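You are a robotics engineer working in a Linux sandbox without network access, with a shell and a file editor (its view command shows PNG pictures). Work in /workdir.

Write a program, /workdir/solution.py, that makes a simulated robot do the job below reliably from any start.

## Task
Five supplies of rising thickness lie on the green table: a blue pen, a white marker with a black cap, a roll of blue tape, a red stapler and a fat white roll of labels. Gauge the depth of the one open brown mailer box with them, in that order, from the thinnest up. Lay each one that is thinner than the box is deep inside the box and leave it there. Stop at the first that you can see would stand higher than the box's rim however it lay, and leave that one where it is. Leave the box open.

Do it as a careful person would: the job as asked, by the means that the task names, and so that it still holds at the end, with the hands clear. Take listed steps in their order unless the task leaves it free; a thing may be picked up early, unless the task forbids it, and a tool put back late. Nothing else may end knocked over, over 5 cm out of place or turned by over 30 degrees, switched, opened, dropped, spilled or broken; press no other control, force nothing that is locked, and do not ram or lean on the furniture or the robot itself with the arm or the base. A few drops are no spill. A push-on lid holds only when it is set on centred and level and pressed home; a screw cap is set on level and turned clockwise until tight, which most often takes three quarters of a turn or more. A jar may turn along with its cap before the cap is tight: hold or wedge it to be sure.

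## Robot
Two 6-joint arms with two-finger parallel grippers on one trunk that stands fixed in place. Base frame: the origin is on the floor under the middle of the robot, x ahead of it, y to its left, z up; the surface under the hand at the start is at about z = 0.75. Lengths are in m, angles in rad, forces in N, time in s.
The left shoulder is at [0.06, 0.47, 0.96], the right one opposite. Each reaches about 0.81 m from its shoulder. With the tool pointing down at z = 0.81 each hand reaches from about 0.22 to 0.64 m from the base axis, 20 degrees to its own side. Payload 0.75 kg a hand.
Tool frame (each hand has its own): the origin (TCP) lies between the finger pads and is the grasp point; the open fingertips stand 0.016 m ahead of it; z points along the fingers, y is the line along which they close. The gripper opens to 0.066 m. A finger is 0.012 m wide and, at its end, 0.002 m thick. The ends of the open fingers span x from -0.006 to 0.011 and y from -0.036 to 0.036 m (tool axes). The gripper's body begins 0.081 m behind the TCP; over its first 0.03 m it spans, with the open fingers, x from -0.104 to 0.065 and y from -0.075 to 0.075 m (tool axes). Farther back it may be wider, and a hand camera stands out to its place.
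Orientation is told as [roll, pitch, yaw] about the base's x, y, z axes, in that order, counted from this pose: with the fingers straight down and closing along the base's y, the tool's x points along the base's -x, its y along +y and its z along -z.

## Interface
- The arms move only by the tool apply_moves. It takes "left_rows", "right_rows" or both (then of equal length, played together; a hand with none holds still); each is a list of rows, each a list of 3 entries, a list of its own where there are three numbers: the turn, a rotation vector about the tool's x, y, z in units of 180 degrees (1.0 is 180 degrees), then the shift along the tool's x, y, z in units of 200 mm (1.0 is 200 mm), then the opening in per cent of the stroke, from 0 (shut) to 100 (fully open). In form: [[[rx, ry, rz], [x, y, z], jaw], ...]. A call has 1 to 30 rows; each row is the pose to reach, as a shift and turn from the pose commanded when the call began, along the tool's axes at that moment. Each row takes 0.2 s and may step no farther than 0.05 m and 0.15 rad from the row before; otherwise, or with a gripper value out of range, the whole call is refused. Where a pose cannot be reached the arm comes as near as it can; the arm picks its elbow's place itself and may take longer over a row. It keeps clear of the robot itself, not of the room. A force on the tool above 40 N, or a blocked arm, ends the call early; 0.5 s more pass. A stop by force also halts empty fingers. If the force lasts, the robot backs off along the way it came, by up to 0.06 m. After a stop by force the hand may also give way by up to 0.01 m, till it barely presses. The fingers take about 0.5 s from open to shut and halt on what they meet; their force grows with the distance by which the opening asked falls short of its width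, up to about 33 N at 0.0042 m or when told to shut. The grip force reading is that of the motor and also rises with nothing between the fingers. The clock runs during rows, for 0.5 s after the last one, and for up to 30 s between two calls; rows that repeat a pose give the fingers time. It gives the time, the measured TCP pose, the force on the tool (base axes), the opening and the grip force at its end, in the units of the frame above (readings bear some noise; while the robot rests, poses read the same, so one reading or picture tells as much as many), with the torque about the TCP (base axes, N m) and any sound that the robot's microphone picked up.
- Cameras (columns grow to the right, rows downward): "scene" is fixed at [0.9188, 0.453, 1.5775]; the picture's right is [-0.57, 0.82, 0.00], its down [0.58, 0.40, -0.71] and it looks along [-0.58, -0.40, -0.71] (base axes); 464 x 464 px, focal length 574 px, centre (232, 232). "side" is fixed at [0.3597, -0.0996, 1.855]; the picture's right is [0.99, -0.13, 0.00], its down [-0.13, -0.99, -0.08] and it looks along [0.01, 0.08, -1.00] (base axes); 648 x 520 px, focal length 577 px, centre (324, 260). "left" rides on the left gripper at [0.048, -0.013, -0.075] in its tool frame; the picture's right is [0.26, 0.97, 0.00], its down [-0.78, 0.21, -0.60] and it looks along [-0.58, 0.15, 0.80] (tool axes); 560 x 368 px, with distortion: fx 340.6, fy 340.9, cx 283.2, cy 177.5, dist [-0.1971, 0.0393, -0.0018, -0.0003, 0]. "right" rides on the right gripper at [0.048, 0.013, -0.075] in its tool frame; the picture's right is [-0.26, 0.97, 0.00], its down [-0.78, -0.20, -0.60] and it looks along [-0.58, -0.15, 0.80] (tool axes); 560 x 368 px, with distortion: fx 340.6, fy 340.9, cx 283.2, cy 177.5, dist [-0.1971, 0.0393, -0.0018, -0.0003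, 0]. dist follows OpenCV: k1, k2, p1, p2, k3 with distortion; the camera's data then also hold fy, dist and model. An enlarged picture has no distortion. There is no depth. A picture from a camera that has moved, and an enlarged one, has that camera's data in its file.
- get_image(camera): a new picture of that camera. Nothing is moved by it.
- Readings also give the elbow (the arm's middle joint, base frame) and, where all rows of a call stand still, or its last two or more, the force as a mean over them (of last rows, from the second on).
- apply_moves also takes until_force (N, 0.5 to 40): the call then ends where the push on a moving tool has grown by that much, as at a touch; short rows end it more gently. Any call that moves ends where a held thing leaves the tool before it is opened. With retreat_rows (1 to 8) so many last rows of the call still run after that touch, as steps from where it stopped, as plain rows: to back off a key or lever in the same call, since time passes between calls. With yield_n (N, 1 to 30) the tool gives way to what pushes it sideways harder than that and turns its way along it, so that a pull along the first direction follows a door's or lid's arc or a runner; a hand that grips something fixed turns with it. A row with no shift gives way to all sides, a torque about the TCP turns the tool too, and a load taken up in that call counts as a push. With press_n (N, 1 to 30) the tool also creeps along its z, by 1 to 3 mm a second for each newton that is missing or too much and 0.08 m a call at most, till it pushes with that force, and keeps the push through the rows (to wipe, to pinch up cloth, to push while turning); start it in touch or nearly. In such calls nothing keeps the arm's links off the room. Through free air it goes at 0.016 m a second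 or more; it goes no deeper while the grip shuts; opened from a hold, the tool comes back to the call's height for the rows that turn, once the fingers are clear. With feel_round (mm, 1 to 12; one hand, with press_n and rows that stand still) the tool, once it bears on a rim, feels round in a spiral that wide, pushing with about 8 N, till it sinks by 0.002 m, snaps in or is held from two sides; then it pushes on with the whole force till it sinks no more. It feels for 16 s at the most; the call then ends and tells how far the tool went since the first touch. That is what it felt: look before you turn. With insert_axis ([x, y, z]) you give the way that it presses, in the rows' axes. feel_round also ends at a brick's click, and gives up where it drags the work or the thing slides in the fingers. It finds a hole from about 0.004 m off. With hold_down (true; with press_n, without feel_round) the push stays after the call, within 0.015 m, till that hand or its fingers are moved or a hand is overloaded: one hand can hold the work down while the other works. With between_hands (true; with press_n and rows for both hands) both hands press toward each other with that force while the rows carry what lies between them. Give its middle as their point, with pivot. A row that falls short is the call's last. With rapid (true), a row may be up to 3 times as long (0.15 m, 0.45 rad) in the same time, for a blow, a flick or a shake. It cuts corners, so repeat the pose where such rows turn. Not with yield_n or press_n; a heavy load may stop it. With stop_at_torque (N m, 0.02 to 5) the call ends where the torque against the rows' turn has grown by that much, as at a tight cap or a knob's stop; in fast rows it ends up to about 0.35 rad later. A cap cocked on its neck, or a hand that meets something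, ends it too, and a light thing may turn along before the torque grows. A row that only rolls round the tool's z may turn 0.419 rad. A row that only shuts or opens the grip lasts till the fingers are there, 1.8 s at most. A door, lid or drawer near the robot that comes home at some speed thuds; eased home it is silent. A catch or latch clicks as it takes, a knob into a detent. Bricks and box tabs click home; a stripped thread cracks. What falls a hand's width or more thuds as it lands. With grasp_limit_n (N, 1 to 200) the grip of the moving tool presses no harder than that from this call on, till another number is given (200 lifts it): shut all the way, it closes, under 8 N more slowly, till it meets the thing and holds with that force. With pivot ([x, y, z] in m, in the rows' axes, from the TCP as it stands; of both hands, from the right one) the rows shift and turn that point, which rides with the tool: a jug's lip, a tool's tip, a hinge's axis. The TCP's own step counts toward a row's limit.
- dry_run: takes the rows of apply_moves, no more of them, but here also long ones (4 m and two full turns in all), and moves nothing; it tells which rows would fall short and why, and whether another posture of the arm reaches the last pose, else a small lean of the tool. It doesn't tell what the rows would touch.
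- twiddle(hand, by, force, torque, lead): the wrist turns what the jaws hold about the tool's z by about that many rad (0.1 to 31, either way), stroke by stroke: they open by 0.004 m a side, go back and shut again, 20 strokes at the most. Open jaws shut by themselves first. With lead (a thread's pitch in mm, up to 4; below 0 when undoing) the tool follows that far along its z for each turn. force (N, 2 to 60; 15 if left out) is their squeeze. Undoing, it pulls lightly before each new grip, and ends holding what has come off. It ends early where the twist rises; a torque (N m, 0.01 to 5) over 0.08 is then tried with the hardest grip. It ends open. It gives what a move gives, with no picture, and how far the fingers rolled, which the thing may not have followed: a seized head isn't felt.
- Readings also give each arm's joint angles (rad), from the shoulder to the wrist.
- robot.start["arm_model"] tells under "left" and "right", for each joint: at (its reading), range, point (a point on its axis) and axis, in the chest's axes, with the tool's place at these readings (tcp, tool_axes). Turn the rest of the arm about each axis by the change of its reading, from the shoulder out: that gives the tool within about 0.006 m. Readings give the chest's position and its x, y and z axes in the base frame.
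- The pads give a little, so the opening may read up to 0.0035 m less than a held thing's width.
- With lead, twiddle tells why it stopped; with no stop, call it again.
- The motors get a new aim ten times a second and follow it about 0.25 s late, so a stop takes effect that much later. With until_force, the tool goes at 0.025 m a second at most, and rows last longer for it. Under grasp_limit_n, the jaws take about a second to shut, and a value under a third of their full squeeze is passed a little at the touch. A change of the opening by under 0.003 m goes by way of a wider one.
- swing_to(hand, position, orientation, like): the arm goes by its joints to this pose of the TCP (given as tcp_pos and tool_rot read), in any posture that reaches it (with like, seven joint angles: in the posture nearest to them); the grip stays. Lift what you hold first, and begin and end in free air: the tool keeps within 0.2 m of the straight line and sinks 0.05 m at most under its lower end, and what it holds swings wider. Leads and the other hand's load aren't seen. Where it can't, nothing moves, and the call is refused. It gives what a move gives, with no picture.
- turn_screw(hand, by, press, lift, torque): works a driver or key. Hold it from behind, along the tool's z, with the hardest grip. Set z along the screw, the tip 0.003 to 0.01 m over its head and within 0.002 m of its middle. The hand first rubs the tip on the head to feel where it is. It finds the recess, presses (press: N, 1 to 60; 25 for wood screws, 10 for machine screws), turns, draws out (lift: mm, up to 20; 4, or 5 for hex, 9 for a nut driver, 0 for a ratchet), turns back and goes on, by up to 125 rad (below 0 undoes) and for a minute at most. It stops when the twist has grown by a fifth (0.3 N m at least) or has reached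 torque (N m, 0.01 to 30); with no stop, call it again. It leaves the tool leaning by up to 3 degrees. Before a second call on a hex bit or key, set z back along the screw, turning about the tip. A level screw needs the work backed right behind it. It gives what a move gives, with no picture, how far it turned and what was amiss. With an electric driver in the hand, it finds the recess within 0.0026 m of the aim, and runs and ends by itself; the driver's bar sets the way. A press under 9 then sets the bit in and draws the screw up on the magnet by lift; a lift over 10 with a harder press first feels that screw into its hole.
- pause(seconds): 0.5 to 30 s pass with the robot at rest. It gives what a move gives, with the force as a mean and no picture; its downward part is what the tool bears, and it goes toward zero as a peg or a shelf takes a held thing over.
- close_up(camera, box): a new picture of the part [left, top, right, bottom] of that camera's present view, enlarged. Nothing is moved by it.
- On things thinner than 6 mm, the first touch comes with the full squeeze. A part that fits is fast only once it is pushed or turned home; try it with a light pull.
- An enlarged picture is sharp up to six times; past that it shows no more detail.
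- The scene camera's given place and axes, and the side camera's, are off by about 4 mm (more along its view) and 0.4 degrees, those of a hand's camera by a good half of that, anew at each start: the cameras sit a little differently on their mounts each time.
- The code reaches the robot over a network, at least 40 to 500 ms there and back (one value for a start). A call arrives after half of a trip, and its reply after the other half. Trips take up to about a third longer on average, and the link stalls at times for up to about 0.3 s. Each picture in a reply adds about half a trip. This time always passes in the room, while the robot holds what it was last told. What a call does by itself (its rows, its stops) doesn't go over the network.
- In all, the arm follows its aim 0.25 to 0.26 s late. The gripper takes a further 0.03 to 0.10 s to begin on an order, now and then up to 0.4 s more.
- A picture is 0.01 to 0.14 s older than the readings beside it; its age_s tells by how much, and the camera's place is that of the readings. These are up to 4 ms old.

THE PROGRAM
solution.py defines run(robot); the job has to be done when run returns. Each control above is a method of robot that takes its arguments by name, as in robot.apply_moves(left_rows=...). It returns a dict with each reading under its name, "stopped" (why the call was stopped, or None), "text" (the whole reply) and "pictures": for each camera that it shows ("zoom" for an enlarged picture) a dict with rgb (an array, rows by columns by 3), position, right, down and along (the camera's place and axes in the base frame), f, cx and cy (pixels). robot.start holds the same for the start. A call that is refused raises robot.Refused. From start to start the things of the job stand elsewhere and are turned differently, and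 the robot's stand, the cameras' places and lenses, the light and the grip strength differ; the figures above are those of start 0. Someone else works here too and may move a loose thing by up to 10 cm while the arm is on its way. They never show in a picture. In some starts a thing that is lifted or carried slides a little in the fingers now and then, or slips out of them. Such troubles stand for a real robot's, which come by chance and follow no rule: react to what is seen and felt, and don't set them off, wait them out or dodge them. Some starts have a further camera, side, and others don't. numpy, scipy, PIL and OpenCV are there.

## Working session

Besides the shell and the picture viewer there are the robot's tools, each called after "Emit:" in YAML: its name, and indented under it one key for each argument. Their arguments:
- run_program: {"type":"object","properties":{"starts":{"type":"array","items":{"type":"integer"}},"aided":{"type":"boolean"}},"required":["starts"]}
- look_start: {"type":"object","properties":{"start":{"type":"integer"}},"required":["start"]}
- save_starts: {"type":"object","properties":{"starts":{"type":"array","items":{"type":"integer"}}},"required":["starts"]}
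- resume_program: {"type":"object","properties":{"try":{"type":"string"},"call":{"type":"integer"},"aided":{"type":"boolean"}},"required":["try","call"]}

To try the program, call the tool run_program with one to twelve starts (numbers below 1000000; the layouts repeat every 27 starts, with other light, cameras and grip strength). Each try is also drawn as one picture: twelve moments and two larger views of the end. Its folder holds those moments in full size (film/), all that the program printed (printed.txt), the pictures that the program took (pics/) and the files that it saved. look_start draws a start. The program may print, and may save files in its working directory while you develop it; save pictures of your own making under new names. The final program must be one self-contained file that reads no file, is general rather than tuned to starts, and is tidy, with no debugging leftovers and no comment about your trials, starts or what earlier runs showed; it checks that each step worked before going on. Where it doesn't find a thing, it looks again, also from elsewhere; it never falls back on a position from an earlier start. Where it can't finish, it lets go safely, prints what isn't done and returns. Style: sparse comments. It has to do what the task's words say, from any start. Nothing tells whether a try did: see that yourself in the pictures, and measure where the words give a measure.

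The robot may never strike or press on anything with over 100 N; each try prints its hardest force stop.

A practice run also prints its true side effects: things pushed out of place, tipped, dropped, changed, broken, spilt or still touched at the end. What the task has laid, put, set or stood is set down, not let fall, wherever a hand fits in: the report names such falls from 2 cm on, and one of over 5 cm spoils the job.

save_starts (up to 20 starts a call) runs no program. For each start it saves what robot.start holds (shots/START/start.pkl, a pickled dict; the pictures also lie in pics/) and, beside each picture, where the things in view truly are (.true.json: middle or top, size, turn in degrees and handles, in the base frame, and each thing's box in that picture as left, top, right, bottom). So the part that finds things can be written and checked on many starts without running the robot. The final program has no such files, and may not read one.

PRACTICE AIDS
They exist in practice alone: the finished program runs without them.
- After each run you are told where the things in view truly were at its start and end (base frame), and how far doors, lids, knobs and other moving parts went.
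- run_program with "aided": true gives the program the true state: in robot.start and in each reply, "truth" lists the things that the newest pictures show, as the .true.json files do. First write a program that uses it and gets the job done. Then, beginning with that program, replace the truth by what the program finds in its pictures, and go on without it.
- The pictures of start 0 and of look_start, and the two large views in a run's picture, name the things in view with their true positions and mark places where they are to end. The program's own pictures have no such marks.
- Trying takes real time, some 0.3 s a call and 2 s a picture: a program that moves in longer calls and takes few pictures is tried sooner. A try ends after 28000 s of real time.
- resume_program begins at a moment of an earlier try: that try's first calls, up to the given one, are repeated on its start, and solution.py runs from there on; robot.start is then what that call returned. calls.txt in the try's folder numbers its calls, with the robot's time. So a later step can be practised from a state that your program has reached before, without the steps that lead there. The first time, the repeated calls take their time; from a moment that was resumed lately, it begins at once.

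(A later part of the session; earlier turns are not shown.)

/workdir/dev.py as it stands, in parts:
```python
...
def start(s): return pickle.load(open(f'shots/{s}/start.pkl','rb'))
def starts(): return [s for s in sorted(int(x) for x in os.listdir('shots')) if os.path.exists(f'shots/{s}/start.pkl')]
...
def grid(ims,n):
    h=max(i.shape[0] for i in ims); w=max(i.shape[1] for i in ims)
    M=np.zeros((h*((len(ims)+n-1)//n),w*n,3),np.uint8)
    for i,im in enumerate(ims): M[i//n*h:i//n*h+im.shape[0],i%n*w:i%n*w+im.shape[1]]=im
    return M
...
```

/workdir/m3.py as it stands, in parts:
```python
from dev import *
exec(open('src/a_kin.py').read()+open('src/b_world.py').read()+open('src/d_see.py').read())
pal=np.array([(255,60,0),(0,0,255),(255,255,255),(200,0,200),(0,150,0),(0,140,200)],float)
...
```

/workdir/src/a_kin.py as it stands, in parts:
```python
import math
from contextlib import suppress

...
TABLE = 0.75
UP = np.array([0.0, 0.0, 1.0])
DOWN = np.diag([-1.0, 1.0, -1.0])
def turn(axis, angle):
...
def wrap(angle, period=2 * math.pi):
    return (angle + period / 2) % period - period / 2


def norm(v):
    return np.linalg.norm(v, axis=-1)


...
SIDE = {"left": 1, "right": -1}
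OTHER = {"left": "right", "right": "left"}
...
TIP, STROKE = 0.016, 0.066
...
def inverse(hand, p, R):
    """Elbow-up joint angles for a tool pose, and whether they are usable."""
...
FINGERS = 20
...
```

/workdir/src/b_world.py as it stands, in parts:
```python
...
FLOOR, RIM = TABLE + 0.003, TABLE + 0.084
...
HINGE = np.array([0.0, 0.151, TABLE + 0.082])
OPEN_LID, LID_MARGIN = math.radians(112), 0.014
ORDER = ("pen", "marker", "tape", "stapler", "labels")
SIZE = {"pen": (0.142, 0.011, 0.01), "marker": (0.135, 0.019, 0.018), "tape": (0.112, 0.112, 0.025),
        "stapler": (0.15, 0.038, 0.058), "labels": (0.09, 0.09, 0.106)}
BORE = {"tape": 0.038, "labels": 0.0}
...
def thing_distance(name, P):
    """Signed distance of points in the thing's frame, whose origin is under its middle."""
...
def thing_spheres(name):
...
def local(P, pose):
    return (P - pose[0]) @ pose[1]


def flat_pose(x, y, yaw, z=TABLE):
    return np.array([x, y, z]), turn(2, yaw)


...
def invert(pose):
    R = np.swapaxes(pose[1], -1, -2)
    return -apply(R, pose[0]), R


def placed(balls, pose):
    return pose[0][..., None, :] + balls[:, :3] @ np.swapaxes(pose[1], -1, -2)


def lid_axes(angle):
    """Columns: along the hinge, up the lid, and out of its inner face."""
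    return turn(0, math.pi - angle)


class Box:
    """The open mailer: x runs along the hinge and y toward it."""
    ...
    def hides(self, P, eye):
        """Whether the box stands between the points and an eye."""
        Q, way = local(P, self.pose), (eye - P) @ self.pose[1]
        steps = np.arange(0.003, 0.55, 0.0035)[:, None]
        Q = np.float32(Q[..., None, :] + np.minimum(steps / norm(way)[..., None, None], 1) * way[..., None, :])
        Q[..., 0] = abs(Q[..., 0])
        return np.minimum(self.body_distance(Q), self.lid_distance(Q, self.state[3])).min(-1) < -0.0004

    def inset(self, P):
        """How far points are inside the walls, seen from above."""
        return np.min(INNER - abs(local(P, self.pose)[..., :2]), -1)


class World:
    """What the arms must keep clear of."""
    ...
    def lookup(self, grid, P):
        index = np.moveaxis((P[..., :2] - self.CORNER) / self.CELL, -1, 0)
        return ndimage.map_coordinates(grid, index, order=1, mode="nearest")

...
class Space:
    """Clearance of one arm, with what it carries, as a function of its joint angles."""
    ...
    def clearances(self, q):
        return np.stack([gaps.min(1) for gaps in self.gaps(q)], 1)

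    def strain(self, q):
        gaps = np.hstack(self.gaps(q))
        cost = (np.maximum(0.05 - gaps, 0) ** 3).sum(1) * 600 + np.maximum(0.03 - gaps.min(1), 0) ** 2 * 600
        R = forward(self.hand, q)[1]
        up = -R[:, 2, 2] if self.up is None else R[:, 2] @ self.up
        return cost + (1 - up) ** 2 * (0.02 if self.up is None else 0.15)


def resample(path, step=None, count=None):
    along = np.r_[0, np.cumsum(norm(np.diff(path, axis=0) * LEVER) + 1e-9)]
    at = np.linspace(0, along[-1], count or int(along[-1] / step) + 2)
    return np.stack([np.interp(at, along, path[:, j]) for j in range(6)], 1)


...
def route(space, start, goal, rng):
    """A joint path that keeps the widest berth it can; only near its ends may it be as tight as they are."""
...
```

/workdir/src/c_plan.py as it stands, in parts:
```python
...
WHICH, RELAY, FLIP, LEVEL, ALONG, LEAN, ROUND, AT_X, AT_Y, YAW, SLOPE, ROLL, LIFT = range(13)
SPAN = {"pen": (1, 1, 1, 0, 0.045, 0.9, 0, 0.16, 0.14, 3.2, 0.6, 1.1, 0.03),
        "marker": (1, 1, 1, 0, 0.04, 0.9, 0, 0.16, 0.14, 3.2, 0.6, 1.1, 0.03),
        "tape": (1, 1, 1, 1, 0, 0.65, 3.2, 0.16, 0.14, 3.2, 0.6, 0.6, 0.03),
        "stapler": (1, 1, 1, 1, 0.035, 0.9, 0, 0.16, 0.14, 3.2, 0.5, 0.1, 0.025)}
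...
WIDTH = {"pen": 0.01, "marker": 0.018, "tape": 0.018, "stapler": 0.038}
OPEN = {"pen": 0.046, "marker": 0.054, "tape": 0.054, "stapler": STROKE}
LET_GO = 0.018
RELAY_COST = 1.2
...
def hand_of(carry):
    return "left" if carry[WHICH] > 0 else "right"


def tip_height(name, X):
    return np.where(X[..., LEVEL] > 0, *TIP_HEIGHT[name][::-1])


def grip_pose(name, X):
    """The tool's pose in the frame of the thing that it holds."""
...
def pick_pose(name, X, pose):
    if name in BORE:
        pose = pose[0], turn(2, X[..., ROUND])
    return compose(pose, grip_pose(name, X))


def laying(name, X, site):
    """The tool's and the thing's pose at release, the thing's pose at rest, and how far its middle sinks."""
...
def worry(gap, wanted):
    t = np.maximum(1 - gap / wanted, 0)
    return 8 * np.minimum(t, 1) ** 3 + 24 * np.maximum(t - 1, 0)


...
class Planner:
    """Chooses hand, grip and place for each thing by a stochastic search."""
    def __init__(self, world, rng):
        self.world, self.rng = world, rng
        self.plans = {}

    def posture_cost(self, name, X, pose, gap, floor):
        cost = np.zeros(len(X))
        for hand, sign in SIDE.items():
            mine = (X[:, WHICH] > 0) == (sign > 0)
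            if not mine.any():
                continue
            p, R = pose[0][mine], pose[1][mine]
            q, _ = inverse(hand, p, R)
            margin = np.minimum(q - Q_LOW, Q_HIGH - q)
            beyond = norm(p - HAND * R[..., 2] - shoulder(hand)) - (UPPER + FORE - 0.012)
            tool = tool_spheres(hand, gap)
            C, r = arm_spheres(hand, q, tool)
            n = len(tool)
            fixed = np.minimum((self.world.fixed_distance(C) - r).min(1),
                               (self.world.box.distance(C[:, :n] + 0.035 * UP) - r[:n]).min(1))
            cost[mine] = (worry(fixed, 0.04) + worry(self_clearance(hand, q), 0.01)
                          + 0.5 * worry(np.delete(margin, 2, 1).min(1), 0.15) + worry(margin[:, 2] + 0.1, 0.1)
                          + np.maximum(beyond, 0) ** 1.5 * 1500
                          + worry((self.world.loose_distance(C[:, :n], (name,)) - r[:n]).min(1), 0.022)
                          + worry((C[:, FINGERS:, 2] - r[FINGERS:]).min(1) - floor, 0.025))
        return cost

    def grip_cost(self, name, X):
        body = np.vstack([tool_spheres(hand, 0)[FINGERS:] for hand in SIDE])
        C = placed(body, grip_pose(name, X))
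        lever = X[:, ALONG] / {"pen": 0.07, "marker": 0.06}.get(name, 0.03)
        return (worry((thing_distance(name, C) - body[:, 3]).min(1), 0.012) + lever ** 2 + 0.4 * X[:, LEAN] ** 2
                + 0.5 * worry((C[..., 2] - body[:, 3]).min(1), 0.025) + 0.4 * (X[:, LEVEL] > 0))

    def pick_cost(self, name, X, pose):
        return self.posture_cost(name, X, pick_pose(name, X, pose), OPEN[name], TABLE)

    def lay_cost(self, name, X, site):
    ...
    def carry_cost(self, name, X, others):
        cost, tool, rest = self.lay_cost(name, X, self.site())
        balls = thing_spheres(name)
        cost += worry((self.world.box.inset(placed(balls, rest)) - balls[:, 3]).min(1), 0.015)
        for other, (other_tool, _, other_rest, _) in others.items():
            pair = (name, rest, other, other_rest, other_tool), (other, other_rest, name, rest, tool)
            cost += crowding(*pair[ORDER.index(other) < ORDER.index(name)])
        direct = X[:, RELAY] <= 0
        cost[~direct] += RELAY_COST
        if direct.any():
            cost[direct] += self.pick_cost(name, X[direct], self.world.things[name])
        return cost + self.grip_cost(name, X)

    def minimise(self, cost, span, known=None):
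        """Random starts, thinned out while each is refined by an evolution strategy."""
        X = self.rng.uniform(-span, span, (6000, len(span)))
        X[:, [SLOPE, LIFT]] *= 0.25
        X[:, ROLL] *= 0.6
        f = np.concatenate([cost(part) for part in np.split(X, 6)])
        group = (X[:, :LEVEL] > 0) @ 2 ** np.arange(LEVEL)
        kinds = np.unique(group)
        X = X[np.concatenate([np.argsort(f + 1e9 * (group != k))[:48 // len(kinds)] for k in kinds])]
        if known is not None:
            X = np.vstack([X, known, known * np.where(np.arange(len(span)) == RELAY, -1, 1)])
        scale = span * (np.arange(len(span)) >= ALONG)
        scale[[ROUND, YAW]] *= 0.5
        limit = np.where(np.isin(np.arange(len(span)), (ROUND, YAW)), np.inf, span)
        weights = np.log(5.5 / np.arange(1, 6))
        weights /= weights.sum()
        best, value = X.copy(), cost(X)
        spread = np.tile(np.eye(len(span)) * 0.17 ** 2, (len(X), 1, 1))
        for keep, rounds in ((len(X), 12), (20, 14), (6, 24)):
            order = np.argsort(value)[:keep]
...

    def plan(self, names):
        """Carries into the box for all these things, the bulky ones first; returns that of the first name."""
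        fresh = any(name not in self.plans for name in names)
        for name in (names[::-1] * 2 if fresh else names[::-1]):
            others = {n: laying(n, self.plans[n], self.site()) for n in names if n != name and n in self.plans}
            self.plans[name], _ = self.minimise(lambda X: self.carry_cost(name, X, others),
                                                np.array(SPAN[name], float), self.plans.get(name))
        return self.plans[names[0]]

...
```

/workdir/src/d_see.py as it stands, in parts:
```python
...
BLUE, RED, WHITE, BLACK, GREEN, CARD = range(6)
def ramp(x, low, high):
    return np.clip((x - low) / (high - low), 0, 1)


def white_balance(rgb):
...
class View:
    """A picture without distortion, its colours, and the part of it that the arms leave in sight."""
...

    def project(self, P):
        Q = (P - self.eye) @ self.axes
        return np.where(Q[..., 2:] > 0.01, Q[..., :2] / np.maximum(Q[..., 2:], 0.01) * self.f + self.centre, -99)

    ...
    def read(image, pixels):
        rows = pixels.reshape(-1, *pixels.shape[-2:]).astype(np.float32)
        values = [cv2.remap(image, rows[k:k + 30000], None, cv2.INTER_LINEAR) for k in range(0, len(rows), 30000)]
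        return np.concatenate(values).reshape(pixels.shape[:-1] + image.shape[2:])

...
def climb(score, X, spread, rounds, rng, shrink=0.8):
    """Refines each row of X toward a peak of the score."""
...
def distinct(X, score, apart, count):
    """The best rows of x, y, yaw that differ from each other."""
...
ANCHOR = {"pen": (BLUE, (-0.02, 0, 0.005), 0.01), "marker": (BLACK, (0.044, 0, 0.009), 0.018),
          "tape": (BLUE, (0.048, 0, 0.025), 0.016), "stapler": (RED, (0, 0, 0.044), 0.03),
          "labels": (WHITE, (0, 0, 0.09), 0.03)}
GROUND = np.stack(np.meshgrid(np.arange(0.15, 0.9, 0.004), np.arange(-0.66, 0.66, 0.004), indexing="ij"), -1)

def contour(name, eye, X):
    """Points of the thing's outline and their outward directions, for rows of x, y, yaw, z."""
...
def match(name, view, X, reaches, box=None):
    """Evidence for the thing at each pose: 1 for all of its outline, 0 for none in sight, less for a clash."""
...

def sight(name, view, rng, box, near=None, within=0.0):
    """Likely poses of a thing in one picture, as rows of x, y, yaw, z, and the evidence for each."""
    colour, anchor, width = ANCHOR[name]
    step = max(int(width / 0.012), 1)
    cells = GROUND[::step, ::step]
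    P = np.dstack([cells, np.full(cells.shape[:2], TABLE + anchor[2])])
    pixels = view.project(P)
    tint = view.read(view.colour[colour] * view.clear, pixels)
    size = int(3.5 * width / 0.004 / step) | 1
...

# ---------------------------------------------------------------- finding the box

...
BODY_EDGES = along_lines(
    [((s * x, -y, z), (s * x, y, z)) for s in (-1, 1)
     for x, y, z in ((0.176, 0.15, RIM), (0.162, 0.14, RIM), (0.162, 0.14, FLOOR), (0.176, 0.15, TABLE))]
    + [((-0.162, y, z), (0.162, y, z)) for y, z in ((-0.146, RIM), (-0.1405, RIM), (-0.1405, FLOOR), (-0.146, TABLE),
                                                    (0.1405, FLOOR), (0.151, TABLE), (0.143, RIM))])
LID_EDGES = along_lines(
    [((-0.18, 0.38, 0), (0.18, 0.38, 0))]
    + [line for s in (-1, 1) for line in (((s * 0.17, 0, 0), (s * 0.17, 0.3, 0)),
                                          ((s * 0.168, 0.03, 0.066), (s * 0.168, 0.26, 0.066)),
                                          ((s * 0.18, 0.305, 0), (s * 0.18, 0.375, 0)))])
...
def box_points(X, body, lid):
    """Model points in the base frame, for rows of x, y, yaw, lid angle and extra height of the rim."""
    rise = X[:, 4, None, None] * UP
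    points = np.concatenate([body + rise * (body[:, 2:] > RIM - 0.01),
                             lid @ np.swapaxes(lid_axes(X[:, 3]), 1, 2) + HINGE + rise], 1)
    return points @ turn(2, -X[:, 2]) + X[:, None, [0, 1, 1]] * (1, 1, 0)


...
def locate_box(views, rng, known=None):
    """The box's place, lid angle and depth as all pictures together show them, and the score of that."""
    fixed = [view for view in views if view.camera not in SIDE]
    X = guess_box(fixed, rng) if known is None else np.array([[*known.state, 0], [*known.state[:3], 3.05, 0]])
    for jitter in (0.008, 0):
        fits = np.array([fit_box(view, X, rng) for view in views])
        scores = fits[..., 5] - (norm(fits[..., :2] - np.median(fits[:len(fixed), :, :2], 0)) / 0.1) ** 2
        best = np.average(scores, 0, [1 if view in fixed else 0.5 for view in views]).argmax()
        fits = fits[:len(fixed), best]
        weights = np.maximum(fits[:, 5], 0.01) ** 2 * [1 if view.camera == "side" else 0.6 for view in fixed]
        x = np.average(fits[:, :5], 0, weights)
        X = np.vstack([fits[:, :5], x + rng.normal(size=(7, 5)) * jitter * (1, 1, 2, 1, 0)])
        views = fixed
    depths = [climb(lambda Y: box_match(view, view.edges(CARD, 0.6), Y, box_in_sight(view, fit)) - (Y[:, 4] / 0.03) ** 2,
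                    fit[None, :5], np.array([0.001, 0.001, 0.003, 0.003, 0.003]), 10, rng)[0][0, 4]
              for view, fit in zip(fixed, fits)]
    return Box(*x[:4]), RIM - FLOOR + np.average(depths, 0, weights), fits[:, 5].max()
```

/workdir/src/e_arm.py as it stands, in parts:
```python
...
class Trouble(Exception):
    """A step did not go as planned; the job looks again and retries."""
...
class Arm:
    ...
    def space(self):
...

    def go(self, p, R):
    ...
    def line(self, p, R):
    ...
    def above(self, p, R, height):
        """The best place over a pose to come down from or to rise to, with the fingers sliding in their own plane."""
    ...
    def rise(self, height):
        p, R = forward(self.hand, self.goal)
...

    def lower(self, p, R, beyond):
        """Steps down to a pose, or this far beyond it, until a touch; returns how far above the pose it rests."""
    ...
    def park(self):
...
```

```bash
cd /workdir && sed -i '/^from scipy.optimize import least_squares/d' src/a_kin.py && python - <<'E'
s=open('src/d_see.py').read()
s=s.replace('''    def project(self, P):
        Q = (P''','''    def cover(self, P):
        """Takes the outline of these points out of sight."""
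        hull = cv2.convexHull(self.project(P).round().astype(np.int32))
        cv2.fillConvexPoly(self.clear, hull, 0)
        cv2.polylines(self.clear, [hull], True, 0, 3)

    def sees(self, P, box):
        return self.read(self.clear, self.project(P)) * ~box.hides(P, self.eye)

    def project(self, P):
        Q = (P''')
a=s.index('def sight('); b=s.index('# ---------------------------------------------------------------- finding the box')
s=s[:a]+'''def best_fits(name, view, X, count, rng, box, doubt=lambda X: 0):
    """Refines the best of these rows of x, y, yaw, z; returns them with their evidence, the best first."""
    wide = min(0.4 * ANCHOR[name][2], 0.008)
    score = np.concatenate([match(name, view, X[k:k + 4000], [wide]) for k in range(0, len(X), 4000)])
    X = distinct(X, score - doubt(X), 0.015, count)
    fine = max(0.0015, 1.3 * norm(X[0, [0, 1, 3]] - view.eye) / view.f)
    reaches = [min(fine, wide), wide]
    spread = np.array([0.004, 0.004, 0.07 * (name not in BORE), 0.003 * (view.camera in SIDE)])
    X, _ = climb(lambda Y: match(name, view, Y, reaches) - ((Y[:, 3] - TABLE) / 0.05) ** 2 - doubt(Y),
                 X, spread, 10, rng)
    score = match(name, view, X, reaches, box)
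    order = np.argsort(doubt(X) - score)
    return X[order], score[order]


def sight(name, view, rng, box):
    """Likely poses of a thing anywhere in one picture."""
    colour, anchor, width = ANCHOR[name]
    step = max(int(width / 0.012), 1)
    cells = GROUND[::step, ::step]
    P = np.dstack([cells, np.full(cells.shape[:2], TABLE + anchor[2])])
    tint = view.read(view.colour[colour] * view.clear, view.project(P))
    size = int(3.5 * width / 0.004 / step) | 1
    stands_out = tint if name == "labels" else cv2.blur(tint, (2, 2)) * 0.3 + tint * 0.7 - cv2.blur(tint, (size, size))
    stands_out[(P[..., 0] > 0.72) & (box.inset(P) < 0)] = 0
    order = np.argsort(-stands_out, None)[:9000 if name == "labels" else 500]
    spots = P.reshape(-1, 3)[order[stands_out.flat[order] > 0.15]]
    if not len(spots):
        return []
    yaws = np.arange(0, 2 * math.pi, {"labels": 9, "tape": 0.25}.get(name, 0.15))
    feet = (spots[:, None] - turn(2, yaws) @ np.array(anchor)).reshape(-1, 3)
    X = np.c_[feet[:, :2], np.tile(yaws, len(spots)) * (name not in BORE), feet[:, 2]]
    X, score = best_fits(name, view, X, 8, rng, box)
    return list(X[score > 0.15][:3])


def track(name, view, x, reach, rng, box):
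    """The thing's pose near an expected one, the evidence for it, and the share of it that is in sight."""
    across, along = (np.linspace(-reach, reach, 2 * round(reach / step) + 1) for step in (0.003, 0.007))
    yaws = [0] if name in BORE else np.arange(-4, 5) * 2.5 * reach
    flips = [0, math.pi] if name == "stapler" else [0]
    a, b, yaw, flip = (grid.ravel() for grid in np.meshgrid(along, across, yaws, flips))
    X = x + np.c_[np.c_[a, b] @ turn(2, -x[2])[:2, :2], yaw + flip, 0 * a]
    X, score = best_fits(name, view, X, 3, rng, box, lambda Y: 0.08 * (norm(Y[:, :2] - x[:2]) / reach) ** 2)
    return X[0], score[0], view.sees(contour(name, view.eye, X[:1])[0], box).mean()


def identify(name, views, rng, box, belief):
    """The pose on which the pictures agree best, and the evidence for it, to which belief(pose) adds."""
    options = [(None, 0)]
    for guess in [x for view in views for x in sight(name, view, rng, box)]:
        X, scores, _ = map(np.array, zip(*(track(name, view, guess, 0.018, rng, box) for view in views)))
        weights = np.maximum(scores, 0.01) ** 2 * [TRUST.get(view.camera, 0.1) for view in views]
        x = X[weights.argmax()].copy()
        X[:, 2] = x[2] + wrap(X[:, 2] - x[2], math.pi)
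        x[:3] = np.average(X[:, :3], 0, weights)
        options.append((x, scores.max() + 0.6 * (np.maximum(scores, -0.25).sum() - scores.max()) + belief(x)))
    return max(options, key=lambda option: option[1])


def outline(name, x):
    length, width, height = SIZE[name]
    flat = [(a * length / 2, b * width / 2) for a in (-1, 1) for b in (-1, 1)]
    if name in BORE:
        flat = turn(2, np.arange(16) * math.pi / 8)[:, :2, 0] * length / 2
    return placed(np.array([(a, b, z) for a, b in flat for z in (0, height)]), flat_pose(*x))


def signed_distance(mask):
    if not mask.any():
        return np.ones(mask.shape)
    return (ndimage.distance_transform_edt(~mask) - ndimage.distance_transform_edt(mask)) * World.CELL


def map_table(world, views):
    """Notes where the table is bare and where other goods lie on it."""
    seen, green = np.zeros((2, *World.SHAPE), bool)
    for view in views:
        for part in world.box.parts():
            view.cover(part)
        pixels = view.project(World.CELLS)
        here = view.read(view.clear, pixels) > 0.99
        seen |= here
        green |= here & (cv2.blur(view.read(view.colour[GREEN], pixels), (3, 3)) > 0.55)
    green = ndimage.binary_opening(green, iterations=2)
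    past_edge = np.maximum.accumulate(ndimage.maximum_filter1d(green, 41, 1), 0)
    goods = ndimage.binary_opening(seen & ~green & past_edge, iterations=5)
    near_things = np.zeros(World.SHAPE, bool)
    for name, pose in world.things.items():
        near_things |= thing_distance(name, local(World.CELLS, pose)) < 0.03
    world.clutter = signed_distance(goods & ~near_things)
    table = ndimage.binary_closing(green | near_things & past_edge, iterations=3)
    world.bare = -signed_distance(table)


'''+s[b:]
s=s.replace('''GROUND = np.stack''','''TRUST = {"side": 1, "scene": 0.5}
GROUND = np.stack''')
s=s.replace('''[1 if view.camera == "side" else 0.6 for view in fixed]''','''[TRUST[view.camera] for view in fixed]''')
s=s.replace('''    return Box(*x[:4]), RIM''','''    x[3] += 0.6 * (OPEN_LID - x[3]) * (abs(x[3] - OPEN_LID) < 0.06)
    return Box(*x[:4]), RIM''')
open('src/d_see.py','w').write(s)
s=open('src/b_world.py').read()
s=s.replace('''    def inset(self, P):''','''    def parts(self):
        """Corners of the body and of the lid with its flaps."""
        body = np.array([(x, y, z) for x in (-0.18, 0.18) for y in (-0.155, 0.155) for z in (TABLE, RIM)])
        lid = np.array([(x, y, z) for x in (-0.185, 0.185) for y in (0, 0.385) for z in (-0.005, 0.07)])
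        return placed(body, self.pose), placed(lid @ lid_axes(self.state[3]).T + HINGE, self.pose)

    def inset(self, P):''')
open('src/b_world.py','w').write(s)

s=open('src/c_plan.py').read()
s=s.replace('''        self.plans = {}
''','''        self.plans, self.failures = {}, []
''')
s=s.replace('''        cost = np.zeros(len(X))
        for hand, sign in SIDE.items():''','''        cost = np.zeros(len(X))
        for hand, sign in SIDE.items():''')
s=s.replace('''                          + worry((C[:, FINGERS:, 2] - r[FINGERS:]).min(1) - floor, 0.025))
        return cost
''','''                          + worry((C[:, FINGERS:, 2] - r[FINGERS:]).min(1) - floor, 0.025))
        for p, R in self.failures:
            cost += 1.5 * np.exp(-(norm(pose[0] - p) / 0.04) ** 2 - 3 * ((pose[1] - R) ** 2).sum((1, 2)))
        return cost
''')
a=s.index('    def minimise(');b=s.index('        X = self.rng.uniform')
s=s[:a]+'''    def minimise(self, cost, span, known=None, held=None):
        """Random starts, thinned out while each is refined by an evolution strategy; a held grip is kept."""
        if held is not None:
            grip = np.where(np.arange(len(span)) < AT_X, held, 0)
            X, value = self.minimise(lambda X: cost(X + grip), span * (np.arange(len(span)) >= AT_X), held - grip)
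            return X + grip, value
'''+s[b:]
a=s.index('    def plan(self, names):')
s=s[:a]+'''    def into_box(self, name, names, held=None):
        others = {n: laying(n, self.plans[n], self.site()) for n in names if n != name and n in self.plans}
        self.plans[name], value = self.minimise(lambda X: self.carry_cost(name, X, others),
                                                np.array(SPAN[name], float), self.plans.get(name), held)
        DEBUG("   plan", name, np.round(self.plans[name], 3), round(value, 2))
        return self.plans[name], self.site()

    def onto_table(self, name, onward=None, held=None):
        """A carry to a bare part of the table, from where the onward carry can take the thing."""
        site = flat_pose(0.36, 0, 0)
        span = np.array(SPAN[name], float)
        span[[RELAY, AT_X, AT_Y, SLOPE, ROLL, LIFT]] = 0, 0.2, 0.42, 0, 0, 0
        balls = thing_spheres(name)

        def cost(X):
            total, _, rest = self.lay_cost(name, X, site)
            total += worry((self.world.lookup(self.world.bare, placed(balls, rest)) - balls[:, 3]).min(1), 0.03)
            if held is None:
                total += self.grip_cost(name, X) + self.pick_cost(name, X, self.world.things[name])
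            if onward is not None:
                Y, taken = np.tile(onward, (len(X), 1)), []
                for around in np.arange(6) * math.pi / 3 if name in BORE else [0]:
                    Y[:, ROUND] = around
                    taken.append(self.pick_cost(name, Y, rest))
                total += 1.5 * np.min(taken, 0)
            return total

        X, value = self.minimise(cost, span, held=held)
        DEBUG("   relay", name, np.round(X, 3), round(value, 2))
        return X, site

    def plan(self, names):
        """The next carry of the first of these things, chosen so that room is left for the others."""
        fresh = any(name not in self.plans for name in names)
        for name in names[::-1] * (2 if fresh else 1):
            X, site = self.into_box(name, names)
        return self.onto_table(names[0], X) if X[RELAY] > 0 else (X, site)

    def lookout(self, target):
        """A hand and a free pose from which its camera sees the target."""
        options = []
        for hand in SIDE:
            yaw, lean, roll, far = self.rng.uniform((-3.2, -0.9, -0.5, 0.14), (3.2, 0.9, 0.5, 0.3), (1500, 4)).T
            R = turn(2, yaw) @ turn(1, lean) @ turn(0, roll) @ DOWN
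            sightline = R @ (-0.46, 0.125 * SIDE[hand], 0.88)
            p = target - sightline * far[:, None]
            q, ok = inverse(hand, p, R)
            hidden = self.world.box.hides(target + 0 * p, p - 0.1 * sightline)
            cost = (Space(self.world, hand).strain(q) + 100 * ~ok + 5 * hidden + 2 * sightline[:, 2] - 3 * far
                    + 0.1 * abs(q[:, 5]))
            options.append((cost.min(), hand, p[cost.argmin()], R[cost.argmin()]))
        return min(options, key=lambda option: option[0])[1:]
'''
s=s.replace('''        direct = X[:, RELAY] <= 0
        cost[~direct] += RELAY_COST
        if direct.any():''','''        direct = X[:, RELAY] < 0
        cost[X[:, RELAY] > 0] += RELAY_COST
        if direct.any():''')
open('src/c_plan.py','w').write(s)
E
cat > src/f_job.py <<'E'


# ---------------------------------------------------------------- the job

ATTEMPTS = 10
GRIPPED = {"pen": (0.006, 0.014), "marker": (0.012, 0.021), "tape": (0.012, 0.024), "stapler": (0.027, 0.043)}
SEARCH = World.CELLS[20:120:6, 40:281:6]


def state_of(pose):
    p, R = pose
    return np.array([p[0], p[1], math.atan2(R[1, 0], R[0, 0]), p[2]])


class Job:
    def __init__(self, robot):
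        self.robot, self.rng, self.world = robot, np.random.default_rng(0), World()
        self.arms = {hand: Arm(robot, self.world, hand, self.rng) for hand in SIDE}
        self.planner = Planner(self.world, self.rng)
        self.gains = {camera: white_balance(p["rgb"]) for camera, p in robot.start["pictures"].items()}
        self.fixed = [camera for camera in TRUST if camera in self.gains]
        self.depth = self.box_score = None
        self.laid, self.misses = [], []
        self.carry = self.site = None

    def view(self, camera, reply=None):
        reply = reply or self.robot.get_image(camera=camera)
        return View(camera, reply["pictures"][camera], reply, self.gains[camera])

    def find_box(self, views, keep=False):
        """Tells whether the box has moved; with keep, an estimate that still fits stays as it is."""
        old = self.world.box
        fit = locate_box(views, self.rng, old)
        if old and fit[2] < 0.7 * self.box_score:
            fit = max(fit, locate_box(views, self.rng), key=lambda found: found[2])
        box, depth, score = fit
        moved = not old or norm(np.vstack(box.parts()) - np.vstack(old.parts())).max() > 0.025
        DEBUG("box", np.round(box.state[:2], 3), np.degrees(box.state[2:]).round(1), round(depth, 4), round(score, 2), moved, CHECK("box", box.state))
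        if keep and (not moved or score < 0.6 * self.box_score):
            return False
        self.world.box, self.depth = box, self.depth or depth
        if not keep:
            self.box_score = score
        return moved

    def belief(self, name, x):
        """What earlier looks say for or against the thing lying there."""
        value = -0.25 * sum(norm(x[:2] - at) < 0.025 for missed, at in self.misses if missed == name)
        if name in self.world.things:
            value += 0.2 * math.exp(-(norm(x[:2] - self.world.things[name][0][:2]) / 0.04) ** 2)
        return value

    def spot(self, views, names):
        """Looks for these things, the unmistakable ones first; returns those that were seen."""
        seen = set()
        for name in ("tape", "stapler", "labels", "marker", "pen"):
            if name in names:
                x, evidence = identify(name, views, self.rng, self.world.box, lambda x: self.belief(name, x))
                DEBUG("  spot", name, x if x is None else np.round(x, 3), round(evidence, 2), CHECK(name, x))
                if evidence > 0.45:
                    self.world.things[name] = flat_pose(*x[:3], FLOOR if self.world.box.inset(x[:3]) > 0 else TABLE)
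                    seen.add(name)
            if name in seen or name not in names:
                for view in views:
                    view.cover(outline(name, state_of(self.world.things[name])))
        return seen

    def survey(self, wanted):
        """Finds the box and the things; the hand cameras search for those that stay hidden."""
        for arm in self.arms.values():
            arm.park()
        views = [self.view(camera) for camera in self.fixed]
        self.find_box(views)
        unseen = 1 - np.max([view.sees(SEARCH + 0.01 * UP, self.world.box) for view in views], 0)
        seen = self.spot(views, ORDER)
        missing = {name for name in ORDER if name not in seen and (name in wanted or name not in self.world.things)}
        map_table(self.world, views)
        interest = (0.3 + unseen) * (self.world.lookup(self.world.clutter, SEARCH) > 0) * ramp(SEARCH[..., 0], 1, 0.3)
        for name in missing & set(self.world.things):
            interest += 20 * np.exp(-(norm(SEARCH - self.world.things[name][0]) / 0.05) ** 2)
        for _ in range(12):
            if not missing:
                return
            target = SEARCH.reshape(-1, 3)[ndimage.gaussian_filter(interest, 2, mode="constant").argmax()]
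            hand, p, R = self.planner.lookout(target)
            DEBUG("  search", missing, target, hand)
            self.arms[OTHER[hand]].park()
            self.arms[hand].go(p, R)
            view = self.view(hand)
            near = norm(SEARCH - target)
            interest *= 1 - np.maximum(view.sees(SEARCH, self.world.box) * (near < 0.2), near < 0.08) * 0.9
            missing -= self.spot([view], missing)
        if missing:
            raise Trouble("not found: " + ", ".join(sorted(missing)))

    def follow(self, name, arm, reach):
        """Corrects the thing's pose by the hand camera; tells whether it is there."""
        expected = state_of(self.world.things[name])
        x, score, share = track(name, self.view(arm.hand), expected, reach, self.rng, self.world.box)
        DEBUG("  follow", name, np.round((x - expected) * (1000, 1000, 57.3, 1000), 1), round(score, 2), round(share, 2), CHECK(name, x))
        if score < max(0.3 * share, 0.08):
            return False
        self.world.things[name] = flat_pose(*x[:3], expected[3])
        return True

    def in_box(self, name):
        balls = thing_spheres(name)
        return self.world.box.inset(placed(balls, self.world.things[name])).min() > -0.005

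    def pick(self, name):
        carry, world = self.carry, self.world
        arm, depth = self.arms[hand_of(carry)], SIZE[name][2] - tip_height(name, carry)
        self.arms[OTHER[arm.hand]].park()
        arm.jaw = OPEN[name]
        planned, R = pick_pose(name, carry, world.things[name])
        arm.go(arm.above(planned, R, depth + 0.025), R)
        if not self.follow(name, arm, 0.035):
            self.misses.append((name, world.things[name][0][:2]))
            raise Trouble(f"the {name} is not where it was seen")
        p, R = pick_pose(name, carry, world.things[name])
        if norm(p - planned) > 0.03:
            raise Trouble(f"the {name} has moved")
        arm.line(arm.above(p, R, depth + 0.02), R)
        short = arm.lower(p, R, 0.009 if name == "pen" else 0.002)
        there = self.follow(name, arm, 0.02)
        offset = local(pick_pose(name, carry, world.things[name])[0], arm.pose)
        DEBUG("  offset", np.round(offset * 1000, 1), "short", round(short * 1000, 1))
        if not there or abs(offset[0]) > 0.02 or abs(offset[1]) > 0.016:
            raise Trouble(f"the {name} is not between the fingers")
        if short < 0.012:
            arm.grip(0)
        DEBUG("  width", arm.width)
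        low, high = GRIPPED[name]
        if not low < arm.width < high:
            self.planner.failures.append((p, R))
            raise Trouble(f"the fingers did not get the {name}")
        carry[RELAY] = 0
        arm.load = name, invert(grip_pose(name, carry))
        arm.rise(0.035)

    def check_hold(self, name, arm):
        if arm.width < GRIPPED[name][0] - 0.002:
            arm.load = None
            raise Trouble(f"the {name} slipped out of the fingers")

    def lay(self, name, arm, insist=False):
        self.check_hold(name, arm)
        (p, R), _, rest, fall = laying(name, self.carry, self.site)
        DEBUG("  lay at", np.round(state_of(rest), 3), "fall", round(float(fall), 3))
        arm.go(arm.above(p, R, 0.035), R)
        self.check_hold(name, arm)
        if not insist and self.find_box([self.view(camera) for camera in self.fixed], keep=True):
            raise Trouble("the box has moved")
        short = arm.lower(p, R, 0.004 if self.carry[LIFT] < 0.003 else 0)
        self.check_hold(name, arm)
        if short > 0.015 and not insist:
            self.planner.failures.append((p, R))
            raise Trouble(f"the {name} met something before it was down")
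        DEBUG("  before release", arm.width, self.robot.get_image(camera=arm.hand) and CHECK(name, state_of(rest)))
        arm.load, self.world.things[name] = None, rest
        arm.grip(WIDTH[name] + LET_GO)
        arm.rise(SIZE[name][2] - tip_height(name, self.carry) + 0.012)
        return self.follow(name, arm, 0.035) and self.in_box(name)

    def holder(self):
        return next((arm for arm in self.arms.values() if arm.load), None)

    def recover(self):
        """Opens empty fingers and lifts a low hand clear."""
        for arm in self.arms.values():
            with suppress(Trouble):
                if arm.load:
                    self.check_hold(arm.load[0], arm)
            with suppress(Trouble):
                if not arm.load and arm.jaw == 0:
                    arm.grip(min(arm.width + 0.03, STROKE))
                if arm.pose[0][2] < RIM:
                    arm.rise(min(RIM + 0.015 - arm.pose[0][2], 0.06))

    def stow(self, names):
        """Brings the first of these things into the box; tells whether it is seen lying there."""
        name, setbacks = names[0], 0
        for _ in range(ATTEMPTS):
            try:
                arm = self.holder()
                if arm:
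                    setbacks += 1
                    self.carry, self.site = (self.planner.into_box(name, names, self.carry) if setbacks % 3
                                             else self.planner.onto_table(name, held=self.carry))
                else:
                    self.survey([name])
                    if self.in_box(name):
                        return True
                    carry, self.site = self.planner.plan(names)
                    self.carry = carry.copy()
                    self.pick(name)
                if self.lay(name, self.holder()):
                    return True
            except Trouble as trouble:
                print(f"Trying again: {trouble}.")
                self.recover()
        return False

    def work(self):
        """Returns what is not done."""
        self.find_box([self.view(camera, self.robot.start) for camera in self.gains])
        fitting = list(takewhile(lambda name: min(SIZE[name]) < self.depth and name in SPAN, ORDER))
        print(f"The box is {self.depth * 1000:.0f} mm deep: it takes the {', '.join(fitting)}.")
        for k in range(len(fitting)):
            DEBUG("=====", fitting[k])
            if not self.stow(fitting[k:]):
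                return fitting[k:]
        self.survey([])
        return [name for name in fitting if not self.in_box(name)]

    def finish(self):
        """Sets down what is still held and takes the hands away."""
        for _ in range(4):
            try:
                arm = self.holder()
                if arm:
                    self.carry, self.site = self.planner.onto_table(arm.load[0], held=self.carry)
                    self.lay(arm.load[0], arm, insist=True)
                for arm in self.arms.values():
                    arm.park()
                return
            except Trouble:
                self.recover()


def run(robot):
    job = Job(robot)
    try:
        left_out = job.work()
        print("Not done: not in the box: " + ", ".join(left_out) if left_out else "Done.")
    except Trouble as trouble:
        print(f"Not done: {trouble}.")
    finally:
        job.finish()
E
sed -i 's/^from contextlib import suppress$/from contextlib import suppress\nfrom itertools import takewhile/' src/a_kin.py
cat > src/x_debug.py <<'E'


import pickle, time, traceback
TRUE = {}
T0 = time.process_time()
NAMES = {'pen': 'pen', 'marker': 'marker pen', 'tape': 'masking tape', 'stapler': 'stapler', 'labels': 'label roll'}
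def DEBUG(*a): print(*a, flush=True)
def CHECK(name, x):
    if x is None or not TRUE: return ''
    if name == 'box':
        t = TRUE.get('top')
        if not t: return ''
        return f"| err {np.round((x[:2]-t['top'][:2])*1000)} {math.degrees(wrap(x[2]-math.radians(t['yaw']))):.1f} lid {TRUE.get('mailer box lid',{}).get('now')}"
    t = TRUE.get(NAMES[name])
    if not t: return '| no truth'
    return f"| err {np.round((x[:2]-t['centre'][:2])*1000)} {0 if name in BORE else math.degrees(wrap(x[2]-math.radians(t['yaw']))):.0f} tilt {t.get('tilt')} z {t.get('foot_top_z')}"
class Spy:
    def __init__(self, robot):
        self.r, self.Refused, self.n = robot, robot.Refused, 0
        self.start = robot.start
        if NO_SIDE: self.start = {**robot.start, 'pictures': {c: p for c, p in robot.start['pictures'].items() if c != 'side'}}
        self.note(robot.start, 'start')
    def note(self, reply, tag):
        for t in reply.get('truth') or []: TRUE['top' if t['name'] == 'mailer box' and 'top' in t else t['name']] = t
        if tag:
            light = {k: v for k, v in reply.items() if k != 'pictures'}
            light['pictures'] = {c: {k: v for k, v in p.items() if k != 'rgb'} for c, p in reply['pictures'].items()}
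            light['all'] = dict(TRUE)
            if JOB: light['things'], light['box'] = dict(JOB[0].world.things), JOB[0].world.box and JOB[0].world.box.state
            pickle.dump(light, open(f'r{self.n:03d}_{tag}.pkl', 'wb'))
    def __getattr__(self, name):
        def call(**k):
            self.n += 1
            reply = getattr(self.r, name)(**k)
            self.note(reply, k.get('camera'))
            if name == 'get_image': print(f"      [{self.n} {k['camera']} t={reply['t']:.0f} cpu={time.process_time()-T0:.0f}]")
            return reply
        return call
JOB = []
_init = Job.__init__
def init(self, robot): _init(self, robot); JOB.append(self)
Job.__init__ = init
_run = run
def run(robot):
    np.set_printoptions(suppress=True, linewidth=200)
    _run(Spy(robot))
NO_SIDE = False
E
cat > mk.sh <<'E'
cat src/a_kin.py src/b_world.py src/c_plan.py src/d_see.py src/e_arm.py src/f_job.py > all.tmp
if [ "$1" = final ]; then grep -v -E '^\s*DEBUG\(' all.tmp > solution.py; else cat all.tmp src/x_debug.py > solution.py; fi
rm all.tmp; python -c "import solution"
E
sh mk.sh
cat > lib.py <<'E'
from dev import *
import time
exec(''.join(open(f'/workdir/src/{n}.py').read() for n in ('a_kin','b_world','c_plan','d_see','e_arm','f_job')))
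VERBOSE=[True]
def DEBUG(*a):
    if VERBOSE[0]: print(*a,flush=True)
def CHECK(*a): return ''
E
sed -n '4,$p' <(git show HEAD:lib.py 2>/dev/null) >/dev/null
cat >> lib.py <<'E'
np.set_printoptions(precision=3,suppress=True,linewidth=200)
NAMES={'pen':'pen','marker':'marker pen','tape':'masking tape','stapler':'stapler','labels':'label roll'}
def views(s):
    d=start(s); return {c:View(c,p,d,white_balance(p['rgb'])) for c,p in d['pictures'].items()}
def truebox(s):
    T=truth(s);t=T['mailer box_top']; return Box(*t['top'][:2],math.radians(t['yaw']),math.radians(T.get('mailer box lid',{'now':112.2})['now']))
def drawfit(name,v,x,size=330,label='',cls=True):
    P,out=contour(name,v.eye,x[None]); uv=v.project(P[0]); c=(uv.min(0)+uv.max(0))/2; h=max(np.ptp(uv,axis=0).max()*.7,25); k=size/2/h
    M=np.array([[k,0,size/2-k*c[0]],[0,k,size/2-k*c[1]]]); w=lambda im:cv2.warpAffine(im,M,(size,size),flags=cv2.INTER_LINEAR)
    pal=np.array([(255,60,0),(0,0,255),(255,255,255),(200,0,200),(0,110,0),(0,90,130)],float)
    a=w((v.rgb[:,:,::-1]*(.6+.4*v.clear[...,None])).astype(np.uint8)); b=w(np.einsum('khw,kc->hwc',v.colour,pal).clip(0,255).astype(np.uint8))
    for im in(a,b):
        for p in uv: cv2.circle(im,tuple(((p-c)*k+size/2).round().astype(int).tolist()),2,(0,255,255),-1)
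    cv2.putText(a,label,(4,14),0,.5,(255,255,0),1)
    return [a,b] if cls else [a]
_truth=truth; _pool={}
def truth(s):
    if not _pool:
        for k in starts(): _pool.setdefault(k%27,{}).update(_truth(k))
    return {**_pool[s%27],**_truth(s)}
def drawbox(v,x,k=2,c=(255,0,0),im=None):
    if im is None: im=cv2.resize(v.rgb[:,:,::-1],None,fx=k,fy=k,interpolation=cv2.INTER_CUBIC)
    x=np.r_[x,0][:5]; P=box_points(x[None],BODY_EDGES[:,0],LID_EDGES[:,0])[0]; P=P[~Box(*x[:4]).hides(P,v.eye)]
    for p in v.project(P): cv2.circle(im,tuple(((p+.5)*k).round().astype(int).tolist()),2,c,-1)
    return im
def runview(run,n):
    f=glob.glob(f'{run}/r{n:03d}_*.pkl')[0]; d=pickle.load(open(f,'rb')); c=f.split('_')[-1][:-4]
    p=dict(d['pictures'][c]); p['rgb']=cv2.imread(f'{run}/pics/{n:03d}_{c}.png')[:,:,::-1].copy()
    return View(c,p,d,white_balance(cv2.imread(f'{run}/pics/000_{c}.png')[:,:,::-1])),d
E
cat > t_job.py <<'E'
from lib import *
class Fake:
    Refused=KeyError
    def __init__(s,d): s.start=d
    def get_image(s,camera): return s.start
for s in map(int,sys.argv[1:]):
    j=Job(Fake(start(s))); t=time.time()
    j.find_box([j.view(c,j.robot.start) for c in j.gains]); print(time.time()-t)
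    V=[j.view(c) for c in j.fixed]; j.find_box(V); print(time.time()-t)
    print(j.spot(V,ORDER)); print(time.time()-t); map_table(j.world,V); print(time.time()-t)
    T=truth(s)
    for n in ORDER:
        if n not in j.world.things and NAMES[n] in T: j.world.things[n]=flat_pose(*T[NAMES[n]]['centre'][:2],math.radians(T[NAMES[n]]['yaw']))
    X,site=j.planner.plan(list(ORDER[:4])); print(time.time()-t)
    X=X.copy();X[RELAY]=0; j.planner.into_box('pen',list(ORDER[:4]),X); j.planner.onto_table('pen',held=X); print(time.time()-t)
    print(j.planner.lookout(np.array([.3,-.4,TABLE]))); print(time.time()-t)
    for a in j.arms.values():
        side=SIDE[a.hand]; q=inverse(a.hand,np.array([0.05, 0.2 * side, 0.97]), turn(2, -side * math.pi / 2) @ DOWN)[0]
        sp=a.space(); P=route(sp,a.q,q,j.rng); print(sp.clearances(resample(P,.003)).min(0),time.time()-t)
    cv2.imwrite('v/map.png',cv2.resize(np.dstack([j.world.clutter<0,j.world.bare>0,j.world.clutter<0]).astype(np.uint8)[::-1,::-1]*200,None,fx=3,fy=3))
E
python t_job.py 0
```

```text
box [ 0.645 -0.023] [  6.7 112.5] 0.0806 0.5 True 
5.001556396484375
box [ 0.645 -0.023] [  6.6 112.6] 0.0808 0.5 False 
5.558947801589966
  spot tape [0.373 0.325 0.    0.75 ] 1.32 
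  spot stapler [ 0.278 -0.349  5.928  0.75 ] 0.82 
  spot labels [ 0.243 -0.459  0.     0.75 ] 0.22 
  spot marker [ 0.27  -0.099  3.643  0.75 ] 1.19 
  spot pen [0.276 0.14  3.361 0.75 ] 1.21 
{'pen', 'tape', 'stapler', 'marker'}
7.332729339599609
7.348585844039917
   plan stapler [-0.285  0.816  0.906  0.251 -0.009 -0.369  0.    -0.096 -0.042 -0.054  0.003  0.07  -0.001] 1.85
   plan tape [-0.167  0.501  0.616 -0.666  0.     0.642  2.186 -0.061  0.003  3.626  0.203  0.049 -0.014] 3.17
   plan marker [-0.015 -0.825  0.25   0.    -0.005 -0.351  0.    -0.101 -0.076 -0.11  -0.116 -0.268 -0.03 ] 3.29
   plan pen [-0.334  0.745  0.778  0.     0.045  0.791  0.    -0.024 -0.033 -3.757 -0.302 -0.84  -0.003] 6.44
   plan stapler [-0.803  0.72   0.691  0.104 -0.007 -0.44   0.    -0.095 -0.04  -0.168  0.076  0.1   -0.006] 2.23
   plan tape [-0.859  0.43   0.806 -0.366  0.     0.604  1.795 -0.063  0.001  3.642  0.217  0.026 -0.024] 3.13
   plan marker [-0.52  -0.286  0.376  0.    -0.001 -0.552  0.    -0.1   -0.074 -0.115  0.1   -0.219 -0.011] 2.5
   plan pen [-0.334  0.745  0.778  0.     0.045  0.697  0.    -0.025 -0.039 -3.789 -0.289 -0.813 -0.005] 4.98
   relay pen [ 0.583  0.     0.868  0.     0.     0.011  0.    -0.066  0.121 -1.462  0.     0.     0.   ] 0.0
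15.161610841751099
   plan pen [ 0.583  0.     0.868  0.     0.     0.011  0.    -0.16   0.058  1.475 -0.026 -0.365 -0.027] 21.63
   relay pen [ 0.583  0.     0.868  0.     0.     0.011  0.    -0.051  0.181 -2.156  0.     0.     0.   ] 0.0
16.131821870803833
('right', array([ 0.341, -0.407,  1.045]), array([[-0.505, -0.689, -0.519],
       [-0.689,  0.685, -0.238],
       [ 0.519,  0.238, -0.821]]))
16.229258060455322
[-0.008  0.177  0.091] 16.661604642868042
[0.086 0.177 0.088] 16.70032286643982
```

```bash
cd /workdir && python - <<'E'
s=open('src/c_plan.py').read()
s=s.replace('''            X = np.vstack([X, known, known * np.where(np.arange(len(span)) == RELAY, -1, 1)])
''','''            X = np.vstack([X, known, known])
            X[-2:, RELAY] = span[RELAY], -span[RELAY]
''')
open('src/c_plan.py','w').write(s)
E
sh mk.sh
```

```text
(no output)
```

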